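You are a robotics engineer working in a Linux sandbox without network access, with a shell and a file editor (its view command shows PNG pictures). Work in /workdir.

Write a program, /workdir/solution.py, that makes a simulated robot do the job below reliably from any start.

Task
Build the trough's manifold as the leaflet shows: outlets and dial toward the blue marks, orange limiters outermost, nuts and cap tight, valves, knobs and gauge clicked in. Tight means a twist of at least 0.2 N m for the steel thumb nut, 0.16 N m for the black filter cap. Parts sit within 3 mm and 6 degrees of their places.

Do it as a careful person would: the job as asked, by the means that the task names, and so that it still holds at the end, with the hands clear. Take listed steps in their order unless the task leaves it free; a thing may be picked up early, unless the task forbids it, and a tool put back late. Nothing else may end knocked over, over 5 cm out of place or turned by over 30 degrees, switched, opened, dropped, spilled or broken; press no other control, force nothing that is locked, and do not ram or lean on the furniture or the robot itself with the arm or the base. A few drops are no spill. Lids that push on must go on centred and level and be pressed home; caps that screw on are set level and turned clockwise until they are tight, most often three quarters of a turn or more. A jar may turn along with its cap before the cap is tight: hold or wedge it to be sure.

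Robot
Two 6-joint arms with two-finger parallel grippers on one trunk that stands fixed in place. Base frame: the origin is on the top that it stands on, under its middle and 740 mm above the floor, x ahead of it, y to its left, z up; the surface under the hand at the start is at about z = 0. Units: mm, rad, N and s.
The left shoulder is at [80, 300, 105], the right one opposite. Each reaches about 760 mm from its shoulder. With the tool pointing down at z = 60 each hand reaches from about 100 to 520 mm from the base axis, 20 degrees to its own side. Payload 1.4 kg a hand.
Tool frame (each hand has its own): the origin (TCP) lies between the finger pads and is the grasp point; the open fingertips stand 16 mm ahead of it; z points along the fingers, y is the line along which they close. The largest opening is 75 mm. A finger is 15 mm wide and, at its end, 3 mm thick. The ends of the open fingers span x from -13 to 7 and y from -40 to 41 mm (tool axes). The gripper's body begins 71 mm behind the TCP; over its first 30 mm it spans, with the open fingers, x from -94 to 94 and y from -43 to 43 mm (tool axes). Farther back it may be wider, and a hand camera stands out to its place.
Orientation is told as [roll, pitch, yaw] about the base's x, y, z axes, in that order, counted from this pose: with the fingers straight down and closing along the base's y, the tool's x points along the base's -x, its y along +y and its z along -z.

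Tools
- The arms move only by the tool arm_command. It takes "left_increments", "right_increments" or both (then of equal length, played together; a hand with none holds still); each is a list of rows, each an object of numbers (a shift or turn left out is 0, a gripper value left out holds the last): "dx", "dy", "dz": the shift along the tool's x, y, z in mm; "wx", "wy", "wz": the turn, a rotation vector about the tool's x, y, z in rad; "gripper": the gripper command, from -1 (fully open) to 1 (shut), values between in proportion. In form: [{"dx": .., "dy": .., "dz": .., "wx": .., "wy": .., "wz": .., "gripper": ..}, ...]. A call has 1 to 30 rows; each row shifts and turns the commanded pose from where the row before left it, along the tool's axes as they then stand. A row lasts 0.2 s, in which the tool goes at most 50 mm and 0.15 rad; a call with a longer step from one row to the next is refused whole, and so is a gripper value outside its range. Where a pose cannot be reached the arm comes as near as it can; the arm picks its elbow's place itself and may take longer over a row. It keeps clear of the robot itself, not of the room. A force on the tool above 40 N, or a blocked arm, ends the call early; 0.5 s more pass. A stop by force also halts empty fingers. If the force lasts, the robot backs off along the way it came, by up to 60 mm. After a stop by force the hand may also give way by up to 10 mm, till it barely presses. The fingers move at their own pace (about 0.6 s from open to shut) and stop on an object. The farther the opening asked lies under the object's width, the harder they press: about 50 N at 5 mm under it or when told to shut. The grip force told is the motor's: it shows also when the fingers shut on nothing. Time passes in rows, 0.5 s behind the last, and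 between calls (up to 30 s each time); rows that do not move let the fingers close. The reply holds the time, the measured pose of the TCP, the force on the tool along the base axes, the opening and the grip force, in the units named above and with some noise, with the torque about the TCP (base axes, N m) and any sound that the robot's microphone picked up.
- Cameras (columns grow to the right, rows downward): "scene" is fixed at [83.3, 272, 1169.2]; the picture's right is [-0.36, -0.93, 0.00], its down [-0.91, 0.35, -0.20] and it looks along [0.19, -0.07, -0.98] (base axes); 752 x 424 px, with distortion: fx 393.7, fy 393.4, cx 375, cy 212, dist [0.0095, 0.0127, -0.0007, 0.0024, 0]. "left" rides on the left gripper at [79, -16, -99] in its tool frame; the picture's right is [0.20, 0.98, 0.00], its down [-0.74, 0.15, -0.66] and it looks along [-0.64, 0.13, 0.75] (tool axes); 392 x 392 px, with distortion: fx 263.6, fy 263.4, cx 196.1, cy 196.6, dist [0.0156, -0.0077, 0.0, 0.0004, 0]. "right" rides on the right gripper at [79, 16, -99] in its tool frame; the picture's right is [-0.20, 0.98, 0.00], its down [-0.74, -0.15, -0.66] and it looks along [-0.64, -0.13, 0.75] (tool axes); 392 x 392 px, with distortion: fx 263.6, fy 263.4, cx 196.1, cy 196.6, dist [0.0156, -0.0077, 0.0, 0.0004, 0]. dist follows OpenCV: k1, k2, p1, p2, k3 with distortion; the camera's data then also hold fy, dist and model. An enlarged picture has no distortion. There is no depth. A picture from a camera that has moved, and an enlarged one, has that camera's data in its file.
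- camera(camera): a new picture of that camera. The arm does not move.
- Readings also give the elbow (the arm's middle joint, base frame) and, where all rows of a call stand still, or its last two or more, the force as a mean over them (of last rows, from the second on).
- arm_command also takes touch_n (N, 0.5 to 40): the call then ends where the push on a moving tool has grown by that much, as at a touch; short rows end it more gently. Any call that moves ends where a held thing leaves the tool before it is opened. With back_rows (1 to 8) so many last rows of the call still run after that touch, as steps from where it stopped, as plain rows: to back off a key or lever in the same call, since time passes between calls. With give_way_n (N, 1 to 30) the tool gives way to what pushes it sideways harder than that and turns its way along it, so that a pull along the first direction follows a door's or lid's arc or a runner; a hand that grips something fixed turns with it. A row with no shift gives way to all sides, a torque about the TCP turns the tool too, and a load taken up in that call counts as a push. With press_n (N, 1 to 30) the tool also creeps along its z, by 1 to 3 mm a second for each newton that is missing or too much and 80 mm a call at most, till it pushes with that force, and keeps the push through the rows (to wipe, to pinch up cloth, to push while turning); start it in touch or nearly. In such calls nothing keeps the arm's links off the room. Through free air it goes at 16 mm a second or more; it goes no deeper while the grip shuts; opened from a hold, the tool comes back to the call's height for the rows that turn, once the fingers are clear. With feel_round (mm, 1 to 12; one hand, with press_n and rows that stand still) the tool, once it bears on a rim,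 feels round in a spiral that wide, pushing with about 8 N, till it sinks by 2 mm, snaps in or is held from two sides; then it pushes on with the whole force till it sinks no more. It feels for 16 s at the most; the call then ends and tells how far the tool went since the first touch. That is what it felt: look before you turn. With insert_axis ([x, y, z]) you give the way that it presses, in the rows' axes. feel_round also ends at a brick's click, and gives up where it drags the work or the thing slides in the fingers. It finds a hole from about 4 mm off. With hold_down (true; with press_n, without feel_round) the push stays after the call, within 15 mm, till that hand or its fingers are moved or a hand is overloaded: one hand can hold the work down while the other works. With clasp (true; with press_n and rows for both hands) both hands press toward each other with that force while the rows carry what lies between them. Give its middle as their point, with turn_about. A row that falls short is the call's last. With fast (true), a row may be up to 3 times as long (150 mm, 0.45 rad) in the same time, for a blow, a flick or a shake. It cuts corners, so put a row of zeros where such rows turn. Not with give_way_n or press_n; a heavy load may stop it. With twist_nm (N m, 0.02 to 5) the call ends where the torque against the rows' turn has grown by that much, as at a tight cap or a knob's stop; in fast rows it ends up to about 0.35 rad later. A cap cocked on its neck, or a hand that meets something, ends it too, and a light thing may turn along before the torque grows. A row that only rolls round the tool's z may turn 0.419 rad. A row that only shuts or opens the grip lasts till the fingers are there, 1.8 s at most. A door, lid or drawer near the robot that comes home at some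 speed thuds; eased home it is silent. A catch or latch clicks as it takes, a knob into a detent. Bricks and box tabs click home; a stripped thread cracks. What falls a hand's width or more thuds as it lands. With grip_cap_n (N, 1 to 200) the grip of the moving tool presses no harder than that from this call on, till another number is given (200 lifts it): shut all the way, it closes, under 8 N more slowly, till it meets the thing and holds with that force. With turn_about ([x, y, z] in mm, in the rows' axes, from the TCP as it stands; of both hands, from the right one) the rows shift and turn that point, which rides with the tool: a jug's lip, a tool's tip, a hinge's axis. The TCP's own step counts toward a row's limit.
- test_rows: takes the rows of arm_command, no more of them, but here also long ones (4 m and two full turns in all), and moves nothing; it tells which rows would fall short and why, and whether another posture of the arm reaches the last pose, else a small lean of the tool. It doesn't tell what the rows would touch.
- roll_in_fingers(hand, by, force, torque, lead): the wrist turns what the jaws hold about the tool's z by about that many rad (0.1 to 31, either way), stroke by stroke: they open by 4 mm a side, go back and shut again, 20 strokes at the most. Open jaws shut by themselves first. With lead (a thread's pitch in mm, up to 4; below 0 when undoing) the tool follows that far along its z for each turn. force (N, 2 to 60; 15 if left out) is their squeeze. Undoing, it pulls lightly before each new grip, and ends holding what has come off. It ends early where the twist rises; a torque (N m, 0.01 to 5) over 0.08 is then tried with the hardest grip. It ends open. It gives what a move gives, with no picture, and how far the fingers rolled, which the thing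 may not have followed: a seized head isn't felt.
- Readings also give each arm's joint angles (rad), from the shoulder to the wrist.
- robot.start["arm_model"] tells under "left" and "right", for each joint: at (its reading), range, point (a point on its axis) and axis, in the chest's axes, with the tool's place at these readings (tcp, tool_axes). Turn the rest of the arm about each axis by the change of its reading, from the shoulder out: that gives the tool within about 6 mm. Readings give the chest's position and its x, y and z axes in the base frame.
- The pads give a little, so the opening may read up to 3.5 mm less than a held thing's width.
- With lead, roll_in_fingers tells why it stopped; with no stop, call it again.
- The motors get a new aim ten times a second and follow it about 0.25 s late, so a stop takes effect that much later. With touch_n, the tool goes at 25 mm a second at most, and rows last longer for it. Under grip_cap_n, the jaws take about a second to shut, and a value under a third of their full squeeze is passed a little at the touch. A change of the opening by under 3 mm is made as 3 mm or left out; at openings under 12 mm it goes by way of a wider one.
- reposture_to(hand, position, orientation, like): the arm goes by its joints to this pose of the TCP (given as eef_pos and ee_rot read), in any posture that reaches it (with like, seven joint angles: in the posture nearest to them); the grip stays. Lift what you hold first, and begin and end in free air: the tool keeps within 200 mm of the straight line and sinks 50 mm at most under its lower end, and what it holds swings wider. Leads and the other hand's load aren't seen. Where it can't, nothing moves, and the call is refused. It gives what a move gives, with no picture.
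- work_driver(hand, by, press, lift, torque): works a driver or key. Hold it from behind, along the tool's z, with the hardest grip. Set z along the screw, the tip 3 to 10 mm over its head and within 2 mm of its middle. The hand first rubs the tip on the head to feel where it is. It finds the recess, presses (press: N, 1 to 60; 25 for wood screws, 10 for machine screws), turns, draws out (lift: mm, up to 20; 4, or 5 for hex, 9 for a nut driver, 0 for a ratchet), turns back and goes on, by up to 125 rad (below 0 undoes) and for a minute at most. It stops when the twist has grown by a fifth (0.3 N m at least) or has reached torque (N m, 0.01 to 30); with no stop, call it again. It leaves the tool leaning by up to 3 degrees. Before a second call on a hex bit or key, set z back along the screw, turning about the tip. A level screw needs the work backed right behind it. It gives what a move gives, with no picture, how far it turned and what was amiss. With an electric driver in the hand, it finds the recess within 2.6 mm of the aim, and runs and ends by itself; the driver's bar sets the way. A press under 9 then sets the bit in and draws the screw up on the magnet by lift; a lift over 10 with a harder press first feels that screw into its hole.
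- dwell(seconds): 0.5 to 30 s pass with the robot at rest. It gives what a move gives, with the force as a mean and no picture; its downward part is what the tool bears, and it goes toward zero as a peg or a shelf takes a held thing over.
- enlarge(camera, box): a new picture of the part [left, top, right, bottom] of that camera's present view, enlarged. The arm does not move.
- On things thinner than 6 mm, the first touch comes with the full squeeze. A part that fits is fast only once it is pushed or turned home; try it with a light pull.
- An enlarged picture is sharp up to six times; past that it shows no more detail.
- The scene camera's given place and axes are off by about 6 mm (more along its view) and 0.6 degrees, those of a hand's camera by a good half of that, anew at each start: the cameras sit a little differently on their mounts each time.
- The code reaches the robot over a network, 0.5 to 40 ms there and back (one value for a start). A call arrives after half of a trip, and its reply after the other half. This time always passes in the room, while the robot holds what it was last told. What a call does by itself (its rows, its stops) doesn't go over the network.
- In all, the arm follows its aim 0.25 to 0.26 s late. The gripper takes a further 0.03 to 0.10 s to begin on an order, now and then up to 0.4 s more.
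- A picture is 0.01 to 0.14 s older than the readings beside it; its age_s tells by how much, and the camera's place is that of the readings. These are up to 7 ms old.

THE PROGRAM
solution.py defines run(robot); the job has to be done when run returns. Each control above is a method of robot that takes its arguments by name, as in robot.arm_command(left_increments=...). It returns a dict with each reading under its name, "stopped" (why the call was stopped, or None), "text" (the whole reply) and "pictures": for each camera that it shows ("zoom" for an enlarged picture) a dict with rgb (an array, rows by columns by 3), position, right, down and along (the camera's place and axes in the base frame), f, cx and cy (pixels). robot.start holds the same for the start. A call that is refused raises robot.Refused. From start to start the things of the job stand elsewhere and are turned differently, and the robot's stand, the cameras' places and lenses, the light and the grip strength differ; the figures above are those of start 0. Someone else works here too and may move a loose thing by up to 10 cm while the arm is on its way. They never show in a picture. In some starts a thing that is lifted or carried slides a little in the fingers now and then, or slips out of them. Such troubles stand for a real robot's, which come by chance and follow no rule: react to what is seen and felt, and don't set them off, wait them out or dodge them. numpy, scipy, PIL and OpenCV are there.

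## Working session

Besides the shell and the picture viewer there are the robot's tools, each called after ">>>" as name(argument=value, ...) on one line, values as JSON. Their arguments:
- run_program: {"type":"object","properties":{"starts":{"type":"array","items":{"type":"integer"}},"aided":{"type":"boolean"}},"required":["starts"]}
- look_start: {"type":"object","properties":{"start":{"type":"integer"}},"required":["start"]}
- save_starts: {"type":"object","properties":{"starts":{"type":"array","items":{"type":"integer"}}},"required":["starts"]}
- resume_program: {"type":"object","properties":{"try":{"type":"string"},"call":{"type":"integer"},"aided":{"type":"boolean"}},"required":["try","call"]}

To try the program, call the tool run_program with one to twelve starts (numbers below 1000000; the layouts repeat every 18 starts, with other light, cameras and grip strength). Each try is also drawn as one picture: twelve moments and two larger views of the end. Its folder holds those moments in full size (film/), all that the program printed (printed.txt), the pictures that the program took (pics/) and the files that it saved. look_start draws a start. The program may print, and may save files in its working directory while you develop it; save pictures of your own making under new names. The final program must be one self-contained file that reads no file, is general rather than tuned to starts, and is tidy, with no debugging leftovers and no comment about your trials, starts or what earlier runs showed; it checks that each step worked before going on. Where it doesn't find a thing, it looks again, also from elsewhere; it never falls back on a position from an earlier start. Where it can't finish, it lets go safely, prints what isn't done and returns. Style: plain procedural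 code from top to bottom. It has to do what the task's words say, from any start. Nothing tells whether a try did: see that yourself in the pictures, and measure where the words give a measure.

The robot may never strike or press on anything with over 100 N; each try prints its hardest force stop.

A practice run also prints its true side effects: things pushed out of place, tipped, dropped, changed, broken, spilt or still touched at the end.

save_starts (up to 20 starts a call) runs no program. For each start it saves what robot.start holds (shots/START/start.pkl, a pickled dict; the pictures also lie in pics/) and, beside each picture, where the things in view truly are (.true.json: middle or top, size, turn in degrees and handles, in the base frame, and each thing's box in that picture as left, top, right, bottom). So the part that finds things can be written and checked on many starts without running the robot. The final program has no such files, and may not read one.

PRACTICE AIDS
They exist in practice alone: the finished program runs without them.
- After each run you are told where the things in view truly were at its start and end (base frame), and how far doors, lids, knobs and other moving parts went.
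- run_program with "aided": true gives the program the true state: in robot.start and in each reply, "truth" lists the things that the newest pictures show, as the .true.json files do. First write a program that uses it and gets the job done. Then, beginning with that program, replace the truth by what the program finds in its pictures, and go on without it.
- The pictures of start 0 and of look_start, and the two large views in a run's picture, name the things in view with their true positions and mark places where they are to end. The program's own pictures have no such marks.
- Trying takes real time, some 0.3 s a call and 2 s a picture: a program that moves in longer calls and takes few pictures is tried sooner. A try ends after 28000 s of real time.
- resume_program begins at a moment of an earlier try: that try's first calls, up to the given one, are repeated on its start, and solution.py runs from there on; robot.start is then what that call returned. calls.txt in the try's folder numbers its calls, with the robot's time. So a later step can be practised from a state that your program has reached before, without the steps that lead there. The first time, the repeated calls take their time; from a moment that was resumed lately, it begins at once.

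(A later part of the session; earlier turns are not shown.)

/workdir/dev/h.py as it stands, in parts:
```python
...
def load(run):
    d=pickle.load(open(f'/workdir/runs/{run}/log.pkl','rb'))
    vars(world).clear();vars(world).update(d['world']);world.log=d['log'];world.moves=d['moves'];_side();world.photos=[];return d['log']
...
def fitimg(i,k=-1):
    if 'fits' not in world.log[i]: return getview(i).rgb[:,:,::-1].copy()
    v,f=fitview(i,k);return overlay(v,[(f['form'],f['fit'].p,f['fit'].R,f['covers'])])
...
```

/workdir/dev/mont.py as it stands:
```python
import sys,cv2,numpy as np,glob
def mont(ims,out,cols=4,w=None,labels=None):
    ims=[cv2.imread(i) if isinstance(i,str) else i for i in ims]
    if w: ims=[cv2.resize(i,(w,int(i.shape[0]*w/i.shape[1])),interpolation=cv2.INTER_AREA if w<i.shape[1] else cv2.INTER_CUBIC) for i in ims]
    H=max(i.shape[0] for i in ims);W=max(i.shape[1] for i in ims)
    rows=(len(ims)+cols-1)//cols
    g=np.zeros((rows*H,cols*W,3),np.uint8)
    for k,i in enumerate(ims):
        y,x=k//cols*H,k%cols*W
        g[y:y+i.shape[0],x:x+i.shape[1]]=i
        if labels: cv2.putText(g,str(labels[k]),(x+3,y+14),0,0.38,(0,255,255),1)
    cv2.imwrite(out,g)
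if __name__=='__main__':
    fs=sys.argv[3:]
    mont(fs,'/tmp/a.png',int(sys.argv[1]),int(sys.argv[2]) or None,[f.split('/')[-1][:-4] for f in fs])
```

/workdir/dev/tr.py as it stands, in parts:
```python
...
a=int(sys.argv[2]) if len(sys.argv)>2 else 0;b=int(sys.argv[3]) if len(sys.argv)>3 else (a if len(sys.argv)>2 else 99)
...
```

```bash
cd /workdir; cat src/p9*.py; cat dev/dbg.py dev/tr.py dev/h.py
```

```text
# ---------------------------------------------------------------- setting parts on their sites

# For each kind, from the board's top: the rim that its foot passes, where the foot then rests, and where it ends.
HEIGHTS = {"pipe": (24, 0, 0), "nut": (24, 11.5, 4.3), "filter": (53, 26, 26), "cap": (53, 48.7, 44),
           "limiter": (54, 26, 26), "valve": (54, 46, 45), "knob": (82, 73, 72), "gauge": (54, 46, 45)}


def stand(part, y, height):
    """Notes that a part stands upright on the line through the studs."""
    yaw = heading(part.R[:, 0]) if part.kind == "gauge" else heading(world.board.R[:, 0])
    part.seat, part.p, part.R = (y, height), on_board(0, y, height), rot(2, yaw)


def seen_standing(arm, part, site):
    """Tells whether a part shows on its measured site, and notes its height and its turn there."""
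    (y, height), (_, loose, home) = part.seat, HEIGHTS[part.kind]
    fit = seen_at(arm, part.kind, site.p, part.R, 5, [(site.form, site.p, site.R)], 3)
    ray = unit(fit.p - camera_pose(arm, arm.read)[0])
    off = fit.p - site.p
    off -= ray * (off[:2] @ ray[:2]) / (ray[:2] @ ray[:2] + 0.05)
    trace("  stands", off, round(height + off[2], 1), round(tilt_of(fit.R), 1), round(np.degrees(heading(fit.R[:, 0] @ site.R)), 1))
    shows = fit.share > 0.5 and (fit.count > 20 if part.kind == "limiter" else fit.colour > 0.15)
    if not (shows and length(off[:2]) < 2.5 and home - 4 < height + off[2] < loose + 4):
        return False
    part.R = world.board.R @ site.R.T @ fit.R
    stand(part, y, height + off[2])
    site.p = site.p + off[2] * Z
    return True


def check_standing(part, arm=None, highest=np.inf):
    """Makes sure that a part stands on its site, by a look from where the hand is and by others if need be."""
    for from_way in [None] * (arm is not None) + [Z, unit(Z - 0.6 * X)]:
        arm = arm if from_way is None else look_at(part.p, 150, from_way)
        site = site_at(*part.seat)
        if measure_site(arm, site, (SHAPES[part.kind], part.p, part.R)) and seen_standing(arm, part, site):
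            if part.seat[1] < highest:
                return
    if part.seat[1] < highest:
        world.board.in_doubt = site.doubt > 1
        lose(part, part.p)
    raise Trouble("the %s does not sit in its place" % part.kind)


def set_on(step):
    """Brings a part to its site and lets go of it there."""
    rim, loose, _ = HEIGHTS[step.kind]
    goals = spun(on_board(0, step.y, rim - DEPTHS[step.kind][0]), world.board.R)
    move = fetch(loose_parts(step.kind, step.colour), goals)
    set_in(move.arm, site_at(step.y, rim), move.goal[1])
    let_go(move.arm)
    step.part, step.arm = move.part, move.arm
    stand(step.part, step.y, loose)


def set_pipe_on(step):
    """Sets the pipe over both studs, its outlets toward the blue marks."""
    pipe = world.pipe
    move = fetch([pipe], only(world.board.p, world.board.R))
    site = site_at(0, HEIGHTS["pipe"][0])
    site.radius, site.feet = 150, np.outer(LUG_Y, Y)
    set_in(move.arm, site, world.board.R)
    let_go(move.arm)
    stand(pipe, 0, 0)
    for y in LUG_Y:
        arm, site = look_at(on_board(0, y, 10), 170, unit(Z - 0.7 * X)), site_at(y, 0)
        site.radius = 80
        find_site(arm, site, (SHAPES["pipe"], pipe.p, pipe.R))
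        form = joined([(SHAPES["pipe"], -y * Y, np.eye(3))])
        fit = find_shape(close_up(arm, site.p, 80), form, [(site.p, site.R)], 8, [4, 4, 2, 0.01, 0.01, 0.02])
        trace("  lug", fit.p - site.p, round(fit.share, 2), round(fit.count))
        if fit.share < 0.45 or length(fit.p - site.p) > 5.5:
            raise Trouble("the pipe does not lie over both studs")
    step.part = pipe


# ---------------------------------------------------------------- screwing and pressing

YAW_STEP = 0.13
# For each threaded kind: its pitch, the turn in rad that is more than enough, and the twist in N m that it needs.
THREADS = {"nut": (1.0, 70, 0.2), "cap": (1.5, 35, 0.16)}


def from_above(part, foot, yaws, lean=0.0):
    """The tool's poses for gripping a standing part from above."""
    R = rot(2, yaws) @ rot(1, lean) @ DOWN
    return foot + (GRIPS[part.kind][2] + 5) * Z - 11 * R[..., 2], R


def turning_runs(part, foot, width, leans=(0, -0.15, 0.15, -0.3, 0.3)):
    """The runs of yaws through which an open hand can turn clockwise round a standing part."""
    runs = []
    for arm in world.arms:
        for lean in leans:
            yaws = heading(foot - arm.base) + np.arange(2, -2.01, -YAW_STEP)
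            q, gap = room_for(arm, *from_above(part, foot, yaws, lean), width + 11, skip=[part])
            margin = joint_margin(arm, q)
            ends = np.flatnonzero(np.diff(np.r_[False, (gap > 1.5) & (margin > 0.04), False]))
            ease = np.minimum(gap / 9, 1) + np.minimum(margin / 0.3, 1) - length(foot - arm.base) / 500
            ease += world.unrest * world.random.random(len(yaws)) - 5 * abs(lean)
            runs += [Record(arm=arm, lean=lean, yaws=yaws[a:b], ease=ease[a:b]) for a, b in ends.reshape(-1, 2)]
    if not runs:
        raise Trouble("no hand can reach the %s from above" % part.kind)
    return runs


def come_over(run, part, yaw, width):
    """Brings the open hand over a standing part and sees its site. Returns where the part's foot is.

    A part that does not show from there is looked for once; if it is nowhere else, the grip will tell.
    """
    come_near(run.arm, *from_above(part, part.p, yaw, run.lean), width + 11)
    site = site_at(*part.seat)
    find_site(run.arm, site, (SHAPES[part.kind], part.p, part.R))
    if not seen_standing(run.arm, part, site) and not part.trusted:
        part.trusted = True
        check_standing(part)
        return come_over(run, part, yaw, width)
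    return site.p


def twist_of(arm):
    """The twist against a clockwise turn in N m, as told and as the lag of the roll joint shows it."""
    return np.array([world.reply[arm.name + "_ft_torque"][2], (arm.aim - arm.read)[5] * STIFFNESS[5] / 1000])


def turn_stroke(arm, part, p, yaws, lowest):
    """Turns the open hand back, grips and turns clockwise. Returns how often the twist was felt to be enough.

    The grip point p follows the part: down its thread, and sideways to where it has drawn the hand.
    """
    (width, _, _), (pitch, _, needed) = GRIPS[part.kind], THREADS[part.kind]
    path = solve(arm, p, rot(2, yaws) @ DOWN)
    glide(arm, np.vstack([path[path[:, 5] < arm.q[5]][::-1], path[:2]]))
    if length(arm.p - p) > 2.5:
        settle(arm, path[1])
        glide(arm, path[2:3])
    idle, felt, places = twist_of(arm), 0, [p.copy()]
    trace("   idle", arm.p - p)
    shut_on(arm, part, width)
    for piece in np.array_split(yaws[3:], len(yaws) // 8 + 1):
        p[2] = max(p[2] - pitch * len(piece) * YAW_STEP / (2 * np.pi), lowest)
        try:
            glide(arm, solve(arm, p, rot(2, piece) @ DOWN), push=2)
        except Trouble:
            felt += (twist_of(arm) - idle)[0] > 1.1 * needed
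            break
        trace("   twist", (twist_of(arm) - idle) * 100, idle * 100, arm.p - p)
        places.append(arm.p)
        felt += (twist_of(arm) - idle).min() > 1.1 * needed
        if felt == 2:
            break
    set_opening(arm, width + 11)
    p[:2] += 0.5 * (np.mean(places, 0) - p)[:2]
    return felt


def screw_tight(part):
    """Turns a nut or the cap down until it sits on its seat and the twist is enough."""
    width, home, enough = GRIPS[part.kind][0], HEIGHTS[part.kind][2], THREADS[part.kind][1]
    runs = turning_runs(part, on_board(0, part.seat[0], home), width, [0])
    run = max(runs, key=lambda run: len(run.yaws) + run.ease.mean() + 9 * world.unrest * world.random.random())
    arm, yaws = run.arm, run.yaws
    trace("screw", part.kind, arm.name, len(yaws))
    if len(yaws) < 7:
        raise Trouble("there is no room to turn the %s" % part.kind)
    p, R = from_above(part, come_over(run, part, np.median(yaws), width), np.median(yaws))
    lowest, felt = p[2] - part.seat[1] + home, 0
    come_down(arm, p, R)
    for _ in range(int(enough / YAW_STEP / (len(yaws) - 3))):
        felt += turn_stroke(arm, part, p, yaws, lowest)
        if felt >= 2:
            break
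    let_go(arm)
    stand(part, part.seat[0], home + p[2] - lowest)
    if felt < 2:
        raise Trouble("the %s is not tight" % part.kind)
    check_standing(part, arm, home + 2.7)


def press_home(arm, part):
    """Presses the gripped part down until it clicks, tries it with a light pull and lets go."""
    q, world.heard = arm.q.copy(), ""
    for force in (8, 14, 20, 25, 30, 34):
        push_down(arm, q, force)
        clicked = "snap" in world.heard or "click" in world.heard
        if clicked:
            break
    push_down(arm, q, 0)
    q, height = arm.q.copy(), arm.p[2]
    push_down(arm, q, -3)
    fast = arm.p[2] - height < 3.5
    trace("  pressed", force, clicked, round(arm.p[2] - height, 1))
    push_down(arm, q, 0)
    let_go(arm)
    if not (clicked or fast):
        raise Trouble("the %s did not click in" % part.kind)
    check_standing(part, arm)


def click_in(part):
    """Grips a valve or knob from above and presses it home."""
    width = GRIPS[part.kind][0]
    run = max(turning_runs(part, part.p, width), key=lambda run: run.ease.max())
    yaw = run.yaws[run.ease.argmax()]
    come_down(run.arm, *from_above(part, come_over(run, part, yaw, width), yaw, run.lean))
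    shut_on(run.arm, part, width)
    press_home(run.arm, part)


# ---------------------------------------------------------------- the gauge

def find_dial(gauge):
    """Looks at one face of the standing gauge, and makes its x point out of the white dial."""
    head = gauge.p + 42 * Z
    arm = look_at(head, 170, unit(0.8 * Z - gauge.R[:, 0] * np.sign(gauge.R[0, 0] + 1e-9)))
    site = site_at(*gauge.seat)
    find_site(arm, site, (SHAPES["gauge"], gauge.p, gauge.R))
    if not seen_standing(arm, gauge, site):
        check_standing(gauge)
        raise Trouble("the gauge was not seen")
    view = close_up(arm, site.p + 42 * Z, 30)
    side = unit(view.p - head) @ gauge.R[:, 0]
    face = apply(rot(0, np.arange(12) * np.pi / 6), [10.8 * np.sign(side), 0, 9])
    pixels = project(view, site.p + 42 * Z + face @ gauge.R.T)
    white = sample(colours_of(arm, view.rgb)["white"], pixels[None]).mean()
    trace("  dial", round(side, 2), round(white, 2))
    if abs(side) < 0.3:
        raise Trouble("the gauge's face was not seen")
    if (white > 0.4) != (side > 0):
        gauge.R = gauge.R @ rot(2, np.pi)


def dial_miss(gauge):
    """The turn that would bring the dial toward the blue marks."""
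    return wrap(heading(-world.board.R[:, 0]) - heading(gauge.R[:, 0]))


def gauge_grips(gauge):
    """The ways to grip the standing gauge across its faces or its rim, and how far each can turn it."""
    grips = []
    for run in turning_runs(gauge, gauge.p, 40):
        for width, quarter in ((GAUGE_THICK, 1), (40, 0)):
            for yaw in heading(gauge.R[:, 0]) + np.arange(quarter - 6, 7, 2) * np.pi / 2:
                if run.yaws[-1] <= yaw <= run.yaws[0]:
                    for miss in dial_miss(gauge) + np.array([-2, 0, 2]) * np.pi:
                        by = np.clip(yaw + miss, run.yaws[-1], run.yaws[0]) - yaw
                        cost = 9 * abs(miss - by) + 0.1 * abs(by) + width / 100 - 0.1 * run.ease.mean()
                        grips.append(Record(run=run, yaw=yaw, width=width, by=by, cost=cost))
    if not grips:
        raise Trouble("no hand can turn the gauge")
    return grips


def aim_gauge(gauge):
    """Turns the gauge in its socket until the dial faces the marks, then presses it home."""
    find_dial(gauge)
    for _ in range(6):
        grip = min(gauge_grips(gauge), key=lambda grip: grip.cost)
        arm, lean, before = grip.run.arm, grip.run.lean, dial_miss(gauge)
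        foot = come_over(grip.run, gauge, grip.yaw, grip.width)
        trace("gauge", arm.name, round(grip.yaw, 2), lean, round(grip.by, 2), round(before, 3), round(dial_miss(gauge), 3))
        come_down(arm, *from_above(gauge, foot, grip.yaw - wrap(dial_miss(gauge) - before), lean))
        shut_on(arm, gauge, grip.width)
        yaws = grip.yaw + np.linspace(0, grip.by, int(abs(grip.by) / YAW_STEP) + 2)
        glide(arm, solve(arm, *from_above(gauge, foot, yaws[1:], lean)))
        gauge.R = rot(2, grip.by + wrap(dial_miss(gauge) - before)) @ gauge.R
        if abs(dial_miss(gauge)) < 0.02:
            press_home(arm, gauge)
            break
        let_go(arm)
    else:
        raise Trouble("the gauge does not turn")
    find_dial(gauge)
    if abs(dial_miss(gauge)) > 0.08:
        raise Trouble("the dial does not face the marks")


# ---------------------------------------------------------------- the job

def leaflet_steps():
    order = [("pipe", "brass", 0)] + [("nut", "grey", y) for y in LUG_Y]
    order += [("filter", "grey", FILTER_Y), ("cap", "black", FILTER_Y)]
    order += [("limiter", colour, y) for colour, y in zip(("orange", "green", "green", "orange"), OUTLET_Y)]
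    order += [("valve", "grey", y) for y in OUTLET_Y] + [("knob", "blue", y) for y in OUTLET_Y]
    order += [("gauge", "black", GAUGE_Y)]
    return [Record(kind=kind, colour=colour, y=y, part=None) for kind, colour, y in order]


def do_step(step):
    """Sets a part on its site, unless it stands there already, and fastens it."""
    if step.part is not None and step.part.p is None and not search(step.part):
        stand(step.part, step.y, HEIGHTS[step.kind][1])
    if step.part is None or step.part.seat is None:
        step.part = None
        set_pipe_on(step) if step.kind == "pipe" else set_on(step)
    if step.kind in THREADS:
        screw_tight(step.part)
    elif step.kind in ("valve", "knob"):
        click_in(step.part)
    elif step.kind == "gauge":
        aim_gauge(step.part)
    elif step.kind != "pipe":
        check_standing(step.part, None if world.unrest else step.arm)
    stand(step.part, step.y, HEIGHTS[step.kind][2])
    step.part.placed = True


def find_board_again():
    """Finds the board with all that stands on it after it has been moved."""
    before = world.board
    photograph(before.p)
    find_board()
    measure_board()
    for part in world.parts:
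        if part.p is not None and part.seat and length(part.p - before.p - before.R @ np.r_[0, part.seat]) < 1:
            part.p, part.R = on_board(0, *part.seat), world.board.R @ before.R.T @ part.R


def free_hands():
    """Leaves both hands empty and in free air; what is still held goes back to where it was taken."""
    rest(1.5)
    for arm in world.arms:
        if arm.held and is_empty(arm):
            lose(arm.held.part, arm.p)
            arm.held = None
        if clearance(arm, arm.q, arm.width, load_balls(arm)) < 15:
            rise(arm, HOVER) if arm.held else let_go(arm)
        if arm.held:
            lay_down(arm, *arm.held.origin)


def persist(action, *arguments):
    """Does something, and begins it anew from a safe state where it goes wrong."""
    for attempt in range(10):
        world.unrest = min(0.25 * attempt, 1)
        try:
            if attempt:
                free_hands()
                if world.board is not None and world.board.in_doubt:
                    find_board_again()
            return action(*arguments)
        except Trouble as trouble:
            print("Setback:", trouble)
    raise Trouble("too many setbacks")


def stand_clear():
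    free_hands()
    for arm in world.arms:
        park(arm)


def run(robot):
    set_up(robot)
    steps = leaflet_steps()
    try:
        persist(survey)
        while steps:
            persist(do_step, steps[0])
            steps.pop(0)
        print("The manifold is built.")
    except Trouble:
        print("Not done:", ", ".join("%s %s" % (step.colour, step.kind) for step in steps))
    try:
        persist(stand_clear)
    except Trouble:
        print("The hands could not be drawn back.")


# ================= development only
import pickle, time, os, glob, traceback
np.set_printoptions(precision=1, suppress=True, linewidth=200)
LOG, MOVES = [], []
_out = open('trace.txt', 'w', buffering=1)
_print = print
def trace(*a): _print(*a, file=_out)
SAID = []
class Stop(Exception): pass
def print(*a):
    _print(*a, '@%d' % world.reply['t']); trace('!!', *a, '@', world.reply['t'], 'pic', len(LOG)); SAID.append(str(a[-1]))
    if a[0] == 'Setback:' and (len(SAID) > 3 and len(set(SAID[-4:])) == 1 or world.reply['t'] > 3600): raise Stop()
_view_of = view_of
def view_of(arm, picture):
    v = _view_of(arm, picture)
    pic = dict(picture); pic['rgb'] = cv2.imencode('.jpg', picture['rgb'], [cv2.IMWRITE_JPEG_QUALITY, 97, cv2.IMWRITE_JPEG_SAMPLING_FACTOR, cv2.IMWRITE_JPEG_SAMPLING_FACTOR_444])[1]
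    LOG.append(dict(arm=arm.name, pic=pic, width=arm.width, errors=arm.errors.copy(), wood=arm.wood.copy(), t=world.reply['t'], tag=getattr(world, 'tag', None),
                    held=arm.held and (arm.held.part.kind, arm.held.p, arm.held.R)))
    v.index = len(LOG) - 1
    return v
_close_up = close_up
def close_up(*a, **k):
    v = _close_up(*a, **k); LOG[-1]['range'] = v.range
    return v
_find_shape = find_shape
def find_shape(view, form, poses, within, spread, covers=(), tries=3):
    fit = _find_shape(view, form, poses, within, spread, covers, tries)
    LOG[view.index].setdefault('fits', []).append(dict(form=form, poses=poses if len(poses) < 12 else poses[:1], within=within, spread=spread, covers=covers, fit=fit, cam=(view.p, view.R, view.tool_p, view.tool_R)))
    if world.pipe is not None: _out.write('#%d' % view.index)
    return fit
_take_readings = take_readings
def take_readings(reply):
    _take_readings(reply)
    MOVES.append(dict({k: v for k, v in reply.items() if k != 'pictures'}, aims=[a.aim for a in world.arms], reads=[a.read for a in world.arms], tag=getattr(world, 'tag', None)))
    for l in reply['text'].split('\n'):
        if l.startswith('heard'): trace('   ', l)
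def frozen():
    return {k: v for k, v in vars(world).items() if k not in ('robot', 'photos', 'heard')}
def save():
    pickle.dump(dict(world=frozen(), log=LOG, moves=MOVES), open('log.pkl', 'wb'))
def _key(r): return np.r_[r['t'], r['left_eef_pos'], r['right_eef_pos']]
def checkpoint(name):
    rest(0.5)
    run = os.path.basename(os.getcwd())
    trace('=== CHECKPOINT', name, 't', world.reply['t'], 'cpu', round(time.process_time()))
    pickle.dump((_key(world.reply), pickle.dumps(frozen())), open(f'/workdir/ck/{run}_{name}.pkl', 'wb'))
def begin(robot):
    """True if resumed"""
    if robot.start.get('t', 0) < 1:
        set_up(robot); return False
    found = [(pickle.load(open(f, 'rb')), f) for f in sorted(glob.glob('/workdir/ck/*_%s_*.pkl' % os.path.basename(os.getcwd()).split('_')[1]))[::-1]]
    (key, data), f = min(found, key=lambda x: length(x[0][0] - _key(robot.start)))
    _print('resumed', f, length(key - _key(robot.start)).round(1))
    assert length(key - _key(robot.start)) < 3
    vars(world).update(pickle.loads(data)); world.robot = robot; world.photos = []; world.heard = ''
    for arm in world.arms:
        arm.told.side = arm.side; arm.parked = PARKED * [arm.side, 1, 1, 1, 1, 1]
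        for k, v in dict(looks=[], refused=[], came_from=arm.q).items(): vars(arm).setdefault(k, v)
    take_readings(robot.start)
    return True
LIMIT = 99
def run(robot):
    try:
        if not begin(robot):
            world.steps = leaflet_steps(); persist(survey)
        done = 0
        while world.steps and done < LIMIT:
            checkpoint('%02d%s' % (18 - len(world.steps), world.steps[0].kind))
            persist(do_step, world.steps[0]); world.steps.pop(0); done += 1
        checkpoint('%02dend' % (18 - len(world.steps)))
        print('BUILT' if not world.steps else 'LIMIT')
    except (Trouble, Stop):
        print('NOT DONE', len(world.steps), world.steps[0].kind)
    except Exception:
        print(traceback.format_exc()[-700:])
    finally:
        save()
    try: persist(stand_clear)
    except (Trouble, Stop): print('not clear')
"""compact trace: tr.py run [from-step [to-step]]"""
import sys,re
L=open(f'/workdir/runs/{sys.argv[1]}/trace.txt').read().split('\n')
a=int(sys.argv[2]) if len(sys.argv)>2 else 0;b=int(sys.argv[3]) if len(sys.argv)>3 else (a if len(sys.argv)>2 else 99)
step=-1;out=[]
for l in L:
    m=re.match(r'=== CHECKPOINT (\d+)(\w+) t (\S+)',l)
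    if m: step=int(m[1])
    if not a<=step<=b: continue
    if m: out.append(f'\n== {m[1]}{m[2]} {m[3]}');continue
    idx=re.findall(r'#(\d+)',l);l=re.sub(r'#\d+','',l).strip();l=re.sub(r'\[ +','[',re.sub(r' +',' ',l)).replace(' ]',']')
    n=[float(x) for x in re.findall(r'-?\d+\.?\d*',l)];i='#'+idx[-1] if idx else ''
    w=l.split(' ')[0]
    if w=='settled': out.append('~')
    elif w=='twist': out.append('' if min(n[:2])<12 else f'T{n[0]:.0f}/{n[1]:.0f}')
    elif w=='held': out.append('h' if max(map(abs,n[:3]))<1.2 and n[6]>.6 else f'{i}h{n[:3]}{max(map(abs,n[3:6])):.0f},{n[6]}'.replace(' ',''))
    elif w=='site': out.append('s' if max(map(abs,n[:3]))<1.5 and n[6]>.6 and n[7]>45 else f'{i}s{n[:3]}{n[6]},{n[7]:.0f}'.replace(' ',''))
    elif w=='gripped': out.append(f'g{n[0]}')
    elif l: out.append(i+l+';')
print(' '.join(o for o in out if o))
"""offline harness"""
import pickle,sys,glob,json,time
sys.path.insert(0,'/workdir/dev')
for _f in sorted(glob.glob('/workdir/src/p*.py')): exec(compile(open(_f).read(),_f,'exec'))
from mont import mont
trace=print
np.set_printoptions(precision=2,suppress=True,linewidth=220)
TRUTH=pickle.load(open('/workdir/dev/truth18.pkl','rb'))
def boot(s):
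    d=pickle.load(open(f'/workdir/shots/{s%18}/start.pkl','rb'))
    set_up(Record(start=d)); return world.arms
def armof(n): return world.arms[n=='right']
def overlay(view,items,scale=1):
    im=cv2.resize(view.rgb[:,:,::-1].copy(),None,fx=scale,fy=scale,interpolation=cv2.INTER_CUBIC)
    for item in items:
        pts,px,n=outline(view,*item)
        if len(px)==0: continue
        pl,cl=edges_near(view,px,n,2);met=((abs(pl)<1.4)&(cl>0)).any(1)
        for u,ok in zip(px,met):
            cv2.circle(im,tuple(np.rint(((u+.5)*scale-.5)*16).astype(int)),16,(0,255,0) if ok else (0,0,255),-1,cv2.LINE_AA,4)
    return im

PAL=dict(blue=(255,0,0),green=(0,255,0),orange=(0,80,255),brass=(0,220,255),white=(255,255,255),black=(160,0,160))
def classmap(view):
    m=colours_of(view.arm,cv2.GaussianBlur(view.rgb,(0,0),0.8));im=np.zeros(view.rgb.shape,np.float32)+m['grey'][...,None]*110
    for k,c in PAL.items(): im=im*(1-m[k][...,None])+m[k][...,None]*c
    return im.astype(np.uint8)
def load(run):
    d=pickle.load(open(f'/workdir/runs/{run}/log.pkl','rb'))
    vars(world).clear();vars(world).update(d['world']);world.log=d['log'];world.moves=d['moves'];_side();world.photos=[];return d['log']
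def loadck(name):
    vars(world).clear();vars(world).update(pickle.loads(pickle.load(open(f'/workdir/ck/{name}.pkl','rb'))[1]));world.photos=[];_side()
def fitview(i,k=-1,scale=1):
    v=getview(i);f=world.log[i]['fits'][k];v.p,v.R,v.tool_p,v.tool_R=f['cam'];return v,f
def fitimg(i,k=-1):
    if 'fits' not in world.log[i]: return getview(i).rgb[:,:,::-1].copy()
    v,f=fitview(i,k);return overlay(v,[(f['form'],f['fit'].p,f['fit'].R,f['covers'])])
def sheet(idx,cols=4,w=None,out='/tmp/a.png'): mont([fitimg(i) for i in idx],out,cols,w,[str(i%len(world.log)) for i in idx])
def getview(i,keep=False):
    e=world.log[i];arm=armof(e['arm']);arm.width=e['width'];arm.wood=e['wood']
    if not keep and len(e['errors'])==23: set_errors(arm,e['errors'].copy())
    v=view_of(arm,dict(e['pic'],rgb=cv2.imdecode(e['pic']['rgb'],1)));v.index=i;v.tag=e['tag'];v.range=e.get('range',220 if v.f>270 else 300);return v

KN={'mesh filter':'filter','flow limiter':'limiter','thumb nut':'nut','filter cap':'cap','valve head':'valve','valve knob':'knob','gauge':'gauge'}
def truth_of(s): return [(k,np.array(t['centre']),t) for t in TRUTH[s%18] for n,k in KN.items() if n in t['name']]

def _side():
    for arm in world.arms:
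        vars(arm).setdefault("looks",[]); vars(arm).setdefault("came_from",arm.q); vars(arm).setdefault("refused",[]); arm.parked=PARKED*[arm.side,1,1,1,1,1]
    for arm in world.arms:
        if hasattr(arm,"told"): arm.told.side=arm.side
def upgrade():
    for arm in world.arms:
        if not hasattr(arm,'told'):
            arm.told=Record(base=arm.base.copy(),tilt=np.eye(3)); arm.first=solve(arm.told,arm.base+[338,-6*arm.side,119],DOWN)
            set_errors(arm,ERROR_MEAN); locate(arm)
def topmap(title='',marks=()):
    s=0.55; im=np.full((int(900*s),int(1700*s),3),255,np.uint8)
    P=lambda v:(int((950-v[1])*s),int((750-v[0])*s))
    for b in obstacles():
        c=(170,170,170) if b[5]<20 else (100,100,100)
        cv2.line(im,P(b[:2]),P(b[2:4]),c,max(int(2*b[4]*s),1)) 
    g=GRID[::2,::2].reshape(-1,3); g=g[room_gaps(g+20*Z)<0]
    for v in g: cv2.circle(im,P(v),1,(200,200,255),-1)
    for p in world.parts:
        if p.p is not None and not p.placed and p.kind!='pipe':
            c=dict(PAL,grey=(0,0,0))[p.colour]; cv2.line(im,P(p.p),P(p.p+p.R[:,2]*SIZES[p.kind][0]),c,int(2*SIZES[p.kind][1]*s)); cv2.putText(im,p.kind[:3],P(p.p+[0,-20,0]),0,0.35,(0,0,200))
    for v in marks: cv2.circle(im,P(v),3,(0,0,255),-1)
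    cv2.putText(im,title,(5,15),0,0.5,(0,0,0)); return im
```

```bash
cd /workdir; export OMP_NUM_THREADS=1 OPENBLAS_NUM_THREADS=1; for s in 53 41; do echo "--- $s"; cat runs/036_start$s/printed.txt | tail -30; tail -12 runs/036_start$s/trace.txt | cut -c1-250; done
```

```text
--- 53
  File "solution.py", line 2342, in run
    try: persist(stand_clear)
         ~~~~~~~^^^^^^^^^^^^^
  File "solution.py", line 2236, in persist
    return action(*arguments)
  File "solution.py", line 2245, in stand_clear
    park(arm)
    ~~~~^^^^^
  File "solution.py", line 409, in park
    travel(arm, arm.parked)
    ~~~~~~^^^^^^^^^^^^^^^^^
  File "solution.py", line 400, in travel
    send(arm, aim_for(arm, np.array(way[1:])), opening=opening)
    ~~~~^^^^^^^^^^^^^^^^^^^^^^^^^^^^^^^^^^^^^^^^^^^^^^^^^^^^^^^
  File "solution.py", line 318, in send
    rows += rows_between(arm, arm.aim, aim, stride)
            ~~~~~~~~~~~~^^^^^^^^^^^^^^^^^^^^^^^^^^^
  File "solution.py", line 292, in rows_between
    count = max(length(pb - pa) / stride, length(turn_vector(Ra.T @ Rb)) / 0.14, abs(b - a).max() / 0.2)
                                                 ~~~~~~~~~~~^^^^^^^^^^^
  File "solution.py", line 48, in turn_vector
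    return Rotation.from_matrix(R).as_rotvec()
           ~~~~~~~~~~~~~~~~~~~~^^^
  File "scipy/spatial/transform/_rotation.pyx", line 1159, in scipy.spatial.transform._rotation.Rotation.from_matrix
    u, s, vh = gufunc(a, signature=signature)
               ~~~~~~^^^^^^^^^^^^^^^^^^^^^^^^
    raise LinAlgError("SVD did not converge")
numpy.linalg.LinAlgError: SVD did not converge
    ~~~~~^^^^^^^^^^^^^^^^^^^^^^^^^^^^^^^^^^^^^^^^^^^^^
  File "solution.py", line 1283, in sweep
    travel(arm, goal, opening=0)
    ~~~~~~^^^^^^^^^^^^^^^^^^^^^^
  File "solution.py", line 399, in travel
    if way_is_clear(arm, way, width, load, margin):
       ~~~~~~~~~~~~^^^^^^^^^^^^^^^^^^^^^^^^^^^^^^^
  File "solution.py", line 362, in way_is_clear
    q = np.vstack([np.linspace(a, b, int(abs(b - a).max() / 0.05) + 2)
                                     ~~~^^^^^^^^^^^^^^^^^^^^^^^^^
ValueError: cannot convert float NaN to integer
 @ 308.3 pic 161
--- 41
  File "solution.py", line 1628, in seen_at
    view = close_up_of(arm, kind, p, R, 6 + within)
  File "solution.py", line 1623, in close_up_of
    return close_up(arm, middle_of(kind, p, R), length(SIZES[kind]) / 2 + spare)
  File "solution.py", line 2287, in close_up
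    v = _close_up(*a, **k); LOG[-1]['range'] = v.range
  File "solution.py", line 643, in close_up
    reply = world.robot.enlarge(camera=arm.name, box=[u - half, v - half, u + half, v + half])
           ~~~~~~~~~~~~^^
Refused: NaN is not a number from 0 to 392
 @897
    return close_up(arm, middle_of(kind, p, R), length(SIZES[kind]) / 2 + spare)
  File "solution.py", line 2287, in close_up
    v = _close_up(*a, **k); LOG[-1]['range'] = v.range
  File "solution.py", line 643, in close_up
    reply = world.robot.enlarge(camera=arm.name, box=[u - half, v - half, u + half, v + half])
           ~~~~~~~~~~~~^^
Refused: NaN is not a number from 0 to 392
 @ 897.6 pic 224
```

```bash
cd /workdir; export OMP_NUM_THREADS=1 OPENBLAS_NUM_THREADS=1; python dev/tr.py 036_start39 0 3 | cut -c1-5000; echo; python dev/tr.py 036_start49 1 3 | cut -c1-4000
```

```text
== 00pipe 254.8 pipe left 2.7 [468.9 258.1 0.] 0 0 12 12 254.8; #190see pipe [-1. -2. -0.2] 0.76 0.79 119; ~ down [0.2 0.5 1.7]; g24.8 h #192h[1.3,-0.0,3.6]2,0.82 #193s[0.9,-1.1,-0.5]0.72,13 !! Setback: the board is not where it had been @ 276.3 pic 194; h ~ #197board [335. 210.3 12.] [1000. -0. 0.] 0.8214468453338243; #208pipe [0.41, 0.54, 0.42, 0.33, 0.36, 0.35] [468.5 258.9 0.]; pipe left 2.5 [468.5 258.9 0.] 0 0 0 0 377.9; #211see pipe [-0.9 -1.2 -0.1] 0.8 0.83 118; ~ ~ down [1.8 -1. 0.3]; g24.1 h h #214s[-2.2,-1.4,1.0]0.86,46 ~ h #216s[0.3,0.4,0.6]0.9,45 ~ entry [6.9 7.8]; depth [23.6 23.9]; #217s[-0.4,-0.4,-2.2]0.8,34 #218lug [-2.2 1. 2.4] 0.77 45; #219s[-1.8,0.7,0.0]0.86,39 #220lug [0.4 0.3 -0.1] 0.83 65; 
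== 01nut 436.1 nut left 3.0 [313.2 489.6 7.1] 76 0 26 50 436.1; #221see nut [0.2 1.7 -1.] 0.74 0.2 119; !! Setback: the nut is not where it had been @ 441.0 pic 222; #234found nut [315.1 492. 7.3] 77 [(77, 9), (77, 9), (0, 10)]; nut left 2.9 [315.1 492. 7.3] 77 0 32 45 463.3; #235see nut [-0.4 -2.5 -1.1] 0.73 0.13 107; !! Setback: the nut is not where it had been @ 476.3 pic 236; #250found nut [316.7 490.8 7.3] 77 [(77, 9), (77, 9)]; nut left 2.8 [316.7 490.8 7.3] 77 0 32 45 508.4; #251see nut [-2.4 -1.4 -1.1] 0.72 0.16 107; !! Setback: the nut is not where it had been @ 523.8 pic 252; #260found nut [312.4 492.7 7.2] 77 [(77, 9), (77, 8)]; nut left 2.6 [312.4 492.7 7.2] 77 0 32 45 548.7; #261see nut [1.8 -3.2 -1.1] 0.72 0.15 107; !! Setback: the nut is not where it had been @ 563.6 pic 262; !! NOT DONE 17 nut @ 563.6 pic 262;


== 01nut 447.6 nut left 2.3 [187. 333.6 7.2] 77 77 10 10 447.6; #273see nut [-4.2 0.5 0.9] 0.73 0.74 78; ~ ~ down [-0.4 -0.7 -0.2]; g23.5 h h ~ #296found nut [310.9 -162. 7.4] 77 [(77, 7), (77, 6)]; nut right 3.0 [310.9 -162. 7.4] 77 77 7 7 512.5; #297see nut [-0.6 -1.3 0.6] 0.76 0.75 85; ~ down [1.1 -0.6 -0.2]; g23.4 h h ~ #315found nut [313.6 -153. 7.5] 77 [(77, 8), (77, 9)]; nut left 3.0 [313.6 -153. 7.5] 78 0 28 50 582.8; #316see nut [-0.1 -0.4 -3.2] 0.71 0.26 115; !! Setback: the nut is not where it had been @ 604.2 pic 317; #326found nut [313. -154.8 7.4] 77 [(77, 8), (77, 7)]; nut left 3.0 [313. -154.8 7.4] 77 0 32 45 628.5; #327see nut [0.1 1.5 -3.] 0.74 0.16 112; !! Setback: the nut is not where it had been @ 645.2 pic 328; #340found nut [310.4 -152.1 7.6] 77 [(77, 7), (77, 6)]; nut left 2.7 [310.4 -152.1 7.6] 78 0 23 55 669.0; #341see nut [3.8 -0.8 -3.3] 0.73 0.38 118; ~ ~ down [-0.8 -1.6 1.4]; g23.5 #342h[0.9,-2.6,-1.3]5,0.62 h #344s[-2.3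,0.1,1.1]0.82,62 ~ h #346s[-0.2,0.9,3.3]0.87,68 entry [4.6]; depth [5.]; stir; entry [13.5]; depth [12.3]; screw nut left 25; #347s[-3.8,-2.9,2.3]0.73,97 #348see nut [0.9 1.4 -3.6] 0.8 0.84 138; stands [0.4 0.3 -0.5] 11.0 0.1 -0.2; ~ down [1. 0. -0.5]; idle [1.5 1. -0.1]; g24.0 idle [0.1 0.1 -0.2]; g23.5 idle [0.6 -0.3 -0.1]; g23.6 idle [-0.3 -0.2 -1.2]; g23.9 ~ idle [0. 1.4 -0.3]; g23.5 idle [-0.3 0.3 -0.1]; g23.8 idle [-0.8 -0.9 -1.1]; g23.8 idle [-0.7 0.1 -0.5]; g23.5 idle [-0.9 -0.6 -1.5]; g23.8 idle [-0.1 -0. -1.7]; g23.8 idle [-0.1 -0.6 -1.6]; g23.5 idle [0.4 -0.8 -2.2]; g23.6 idle [0.8 -0.3 -1.8]; g23.9 T18/17 T42/48 idle [0.4 -1.2 -2.]; g23.9 T40/42 T30/34 #349s[-6.0,-3.1,1.8]0.75,90 #350see nut [0.6 1. -1.6] 0.81 0.83 129; stands [0. 0.3 0.4] 5.2 0.3 -0.7; 
== 02nut 949.1 nut left 3.0 [318. 693. 7.] 76 77 24 23 949.1; #351see nut [-2.5 -2.3 -1.9] 0.77 0.71 107; ~ down [2.6 -0.1 1.8]; g24.0 h h ~ #368found nut [328. -126.6 7.3] 77 [(77, 7), (77, 6)]; nut right 3.0 [328. -126.6 7.3] 77 0 27 50 1004.0; #369see nut [0.3 0. -0.4] 0.73 0.1 115; !! Setback: the nut is not where it had been @ 1025.3 pic 370; #385found nut [328.6 -127.5 7.3] 77 [(77, 7), (77, 8)]; nut right 2.9 [328.6 -127.5 7.3] 77 0 32 45 1049.8; #386see nut [-0.6 0.9 -0.3] 0.75 0.26 106; !! Setback: the nut is not where it had been @ 1065.8 pic 387; !! NOT DONE 16 nut @ 1065.8 pic 387;
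```

```bash
cd /workdir; export OMP_NUM_THREADS=1 OPENBLAS_NUM_THREADS=1; cat > /tmp/v.py <<'E'
exec(open('/workdir/dev/h.py').read())
load('036_start39'); ims=[fitimg(i) for i in (221,235,193)]
load('036_start49'); ims+=[fitimg(i) for i in (316,369,351)]
mont(ims,'/tmp/a.png',3,400,['']*6)
E
python /tmp/v.py; python dev/tr.py 036_start50 0 20 | tail -3 | cut -c1-3000; tail -30 runs/036_start53/trace.txt | head -12| cut -c1-200; grep -n -B12 'Traceback\|!! ' runs/036_start41/trace.txt | head -60 | cut -c1-200
```

```text
== 10valve 1249.5 valve left 2.8 [158.3 68. 11.9] 90 0 25 65 1249.5; #283see valve [1.2 -2. 1.8] 0.74 0.97 114; ~ down [-1.7 1. 1.2]; g22.4 h h #286s[-3.8,-2.3,-0.7]0.74,156 ~ h s ~ entry [7.5]; #289s[-3.7,-0.8,0.6]0.76,189 #290see valve [0.2 0.1 0.6] 0.85 0.9 175; stands [0.1 0.1 0.8] 46.8 1.0 0.0; ~ down [-0.4 0.5 -0.6]; g22.4 heard: snap; pressed 20 True 0.6; #291s[-3.7,-1.2,1.1]0.76,185 #292see valve [0.2 -0.1 -1.3] 0.87 0.89 177; stands [0. -0. -0.9] 45.9 1.0 0.2; 
== 11valve 1303.0 valve left 2.9 [384.8 -95.5 12.5] 92 90 33 35 1303.0; #293see valve [10.2 2.1 3.6] 0.19 0.1 28; !! Setback: the valve is not where it had been @ 1308.9 pic 294; #360found valve [474.5 -151.3 11.8] 90 [(90, 8), (90, 6), (90, 5), (90, 5), (90, 4)]; valve left 2.2 [552.8 -71.3 11.9] 90 90 39 39 1442.4; #361see valve [-2.8 2.2 -3.2] 0.74 0.66 115; ~ ~ ~ down [0.1 -0.6 -0.2]; g36.6 #362h[-2.0,-0.7,1.1]92,0.44 #363h[-1.2,-0.9,0.3]99,0.48 ~ #369found valve [196.7 600.1 12.] 90 [(90, 10), (90, 12)]; valve left 2.8 [196.7 600.1 12.] 90 0 45 45 1512.7; #370see valve [-0.9 -1.5 0.1] 0.85 0.87 160; ~ ~ down [-0.4 -0.1 0.7]; g22.4 #371h[1.0,-1.2,-1.3]6,0.81 h #373s[-3.4,-2.4,2.6]0.8,164 ~ h s ~ ~ ~ ~ entry [2.3]; stir; entry [6.9]; #376s[-2.3,0.1,0.9]0.78,175 #377see valve [-0.3 -0.3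 0.8] 0.85 0.76 164; stands [-0.3 -0.1 1.2] 47.2 0.9 -0.1; ~ down [0.5 -1. 0.1]; g22.4 heard: snap; pressed 25 True 0.7; #378s[-2.6,0.2,1.4]0.73,172 #379see valve [-0.1 0.1 -1.6] 0.83 0.79 160; stands [-0.1 0. -1.7] 45.4 0.8 0.0; 
== 12valve 1594.5 valve right 2.0 [474.5 -151.3 11.8] 89 90 1 0 1594.5; #380see valve [0. 0. 0.] 0.0 0.5 0; !! Setback: the valve is not where it had been @ 1607.4 pic 381; #459found valve [471.7 -150.7 12.] 90 [(90, 11)]; valve right 1.9 [471.7 -150.7 12.] 90 90 0 0 1787.8; #460see valve [0. 0. 0.] 0.0 0.5 0; !! Setback: the valve is not where it had been @ 1811.8 pic 461; #674!! Setback: no valve can be taken to its place @ 2255.3 pic 675; #703found valve [471.7 -149.3 12.1] 90 [(90, 9)]; valve right 2.2 [471.7 -149.3 12.1] 90 90 0 10 2333.8; #704see valve [0. 0. 0.] 0.0 0.5 0; !! Setback: the valve is not where it had been @ 2363.8 pic 705; #761found valve [474.2 -153.2 11.9] 90 [(90, 5), (90, 8), (90, 8)]; valve right 1.8 [474.2 -153.2 11.9] 90 90 0 0 2481.1; #762see valve [0. 0. 0.] 0.0 0.5 0; !! Setback: the valve is not where it had been @ 2494.1 pic 763; #816found valve [474. -152. 11.7] 90 [(90, 9), (90, 5), (90, 5), (90, 5)]; valve right 1.9 [474. -152. 11.7] 89 90 3 13 2612.1; #817see valve [0. 0. 0.] 0.0 0.5 0; !! Setback: the valve is not where it had been @ 2626.2 pic 818; #828found valve [474.1 -151.1 12.1] 90 [(90, 9)]; valve right 2.1 [474.1 -151.1 12.1] 90 90 0 0 2643.8; #829see valve [0. 0. 0.] 0.0 0.5 0; !! Setback: the valve is not where it had been @ 2664.4 pic 830; !! NOT DONE 6 valve @ 2664.4 pic 830;
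  settled [-7.3 -8.9 12. ] [-15. -17. -16.  21.  19. -10.]
  settled [-6.2 -7.9 12.1] [-10. -23.  -5.  11.  27.  -4.]
  settled [ 11.8  10.3 -15.1] [ 19.  29.   9. -33. -31.   8.]
  down [-8.2 10.1 11.5]
  gripped pipe 24.6 46.8
#157  held [-1.1  5.6  0.9] [  0. -26.   2.] 0.7 116 24.6
#158  held [-0.2  0.1  0. ] [ 1. -4. -1.] 0.75 122 24.6
#159  site [0. 0. 0.] [0. 0. 0.] 0.0 0
!! Setback: the board is not where it had been @ 290.5 pic 160
#160  held [-0.3 -0.1  0.3] [ 3. -3.  2.] 0.71 114 24.6
  settled [ 3.9  6.1 -2.6] [  6.  -1.  14. -12. -21.   7.]
  settled [ 1.1  2.9 -3.7] [  1.   5.   4.  -2. -12.   3.]
259-   twist [2.  0.1] [6.  7.8] [-0.1 -0.8  0.4]
260-   twist [-1.   6.7] [6.  7.8] [-0.3 -0.8  0.3]
261-   twist [0.  1.8] [6.  7.8] [ 0.3  0.8 -0. ]
262-   idle [ 0.7 -0.4  1.3]
263-  gripped nut 23.2 41.8
264-   twist [33.  41.5] [2.  7.1] [ 0.4 -0.6  0.7]
265-   twist [35.  39.1] [2.  7.1] [-0.1 -0.4  0.8]
266-#222  site [-2.9  0.8  1.1] [ 8. -1.  2.] 0.84 126
267-#223  see nut [ 1.3 -0.9 -2.4] 0.78 0.71 128
268-  stands [ 0.8  0.  -0.1] 6.0 0.3 -0.1
269-=== CHECKPOINT 03filter t 892.9 cpu 179
270-filter left 2.0 [479.6 621.8   0. ] 0 0 20 20 892.9
271:!!   File "solution.py", line 1628, in seen_at
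```

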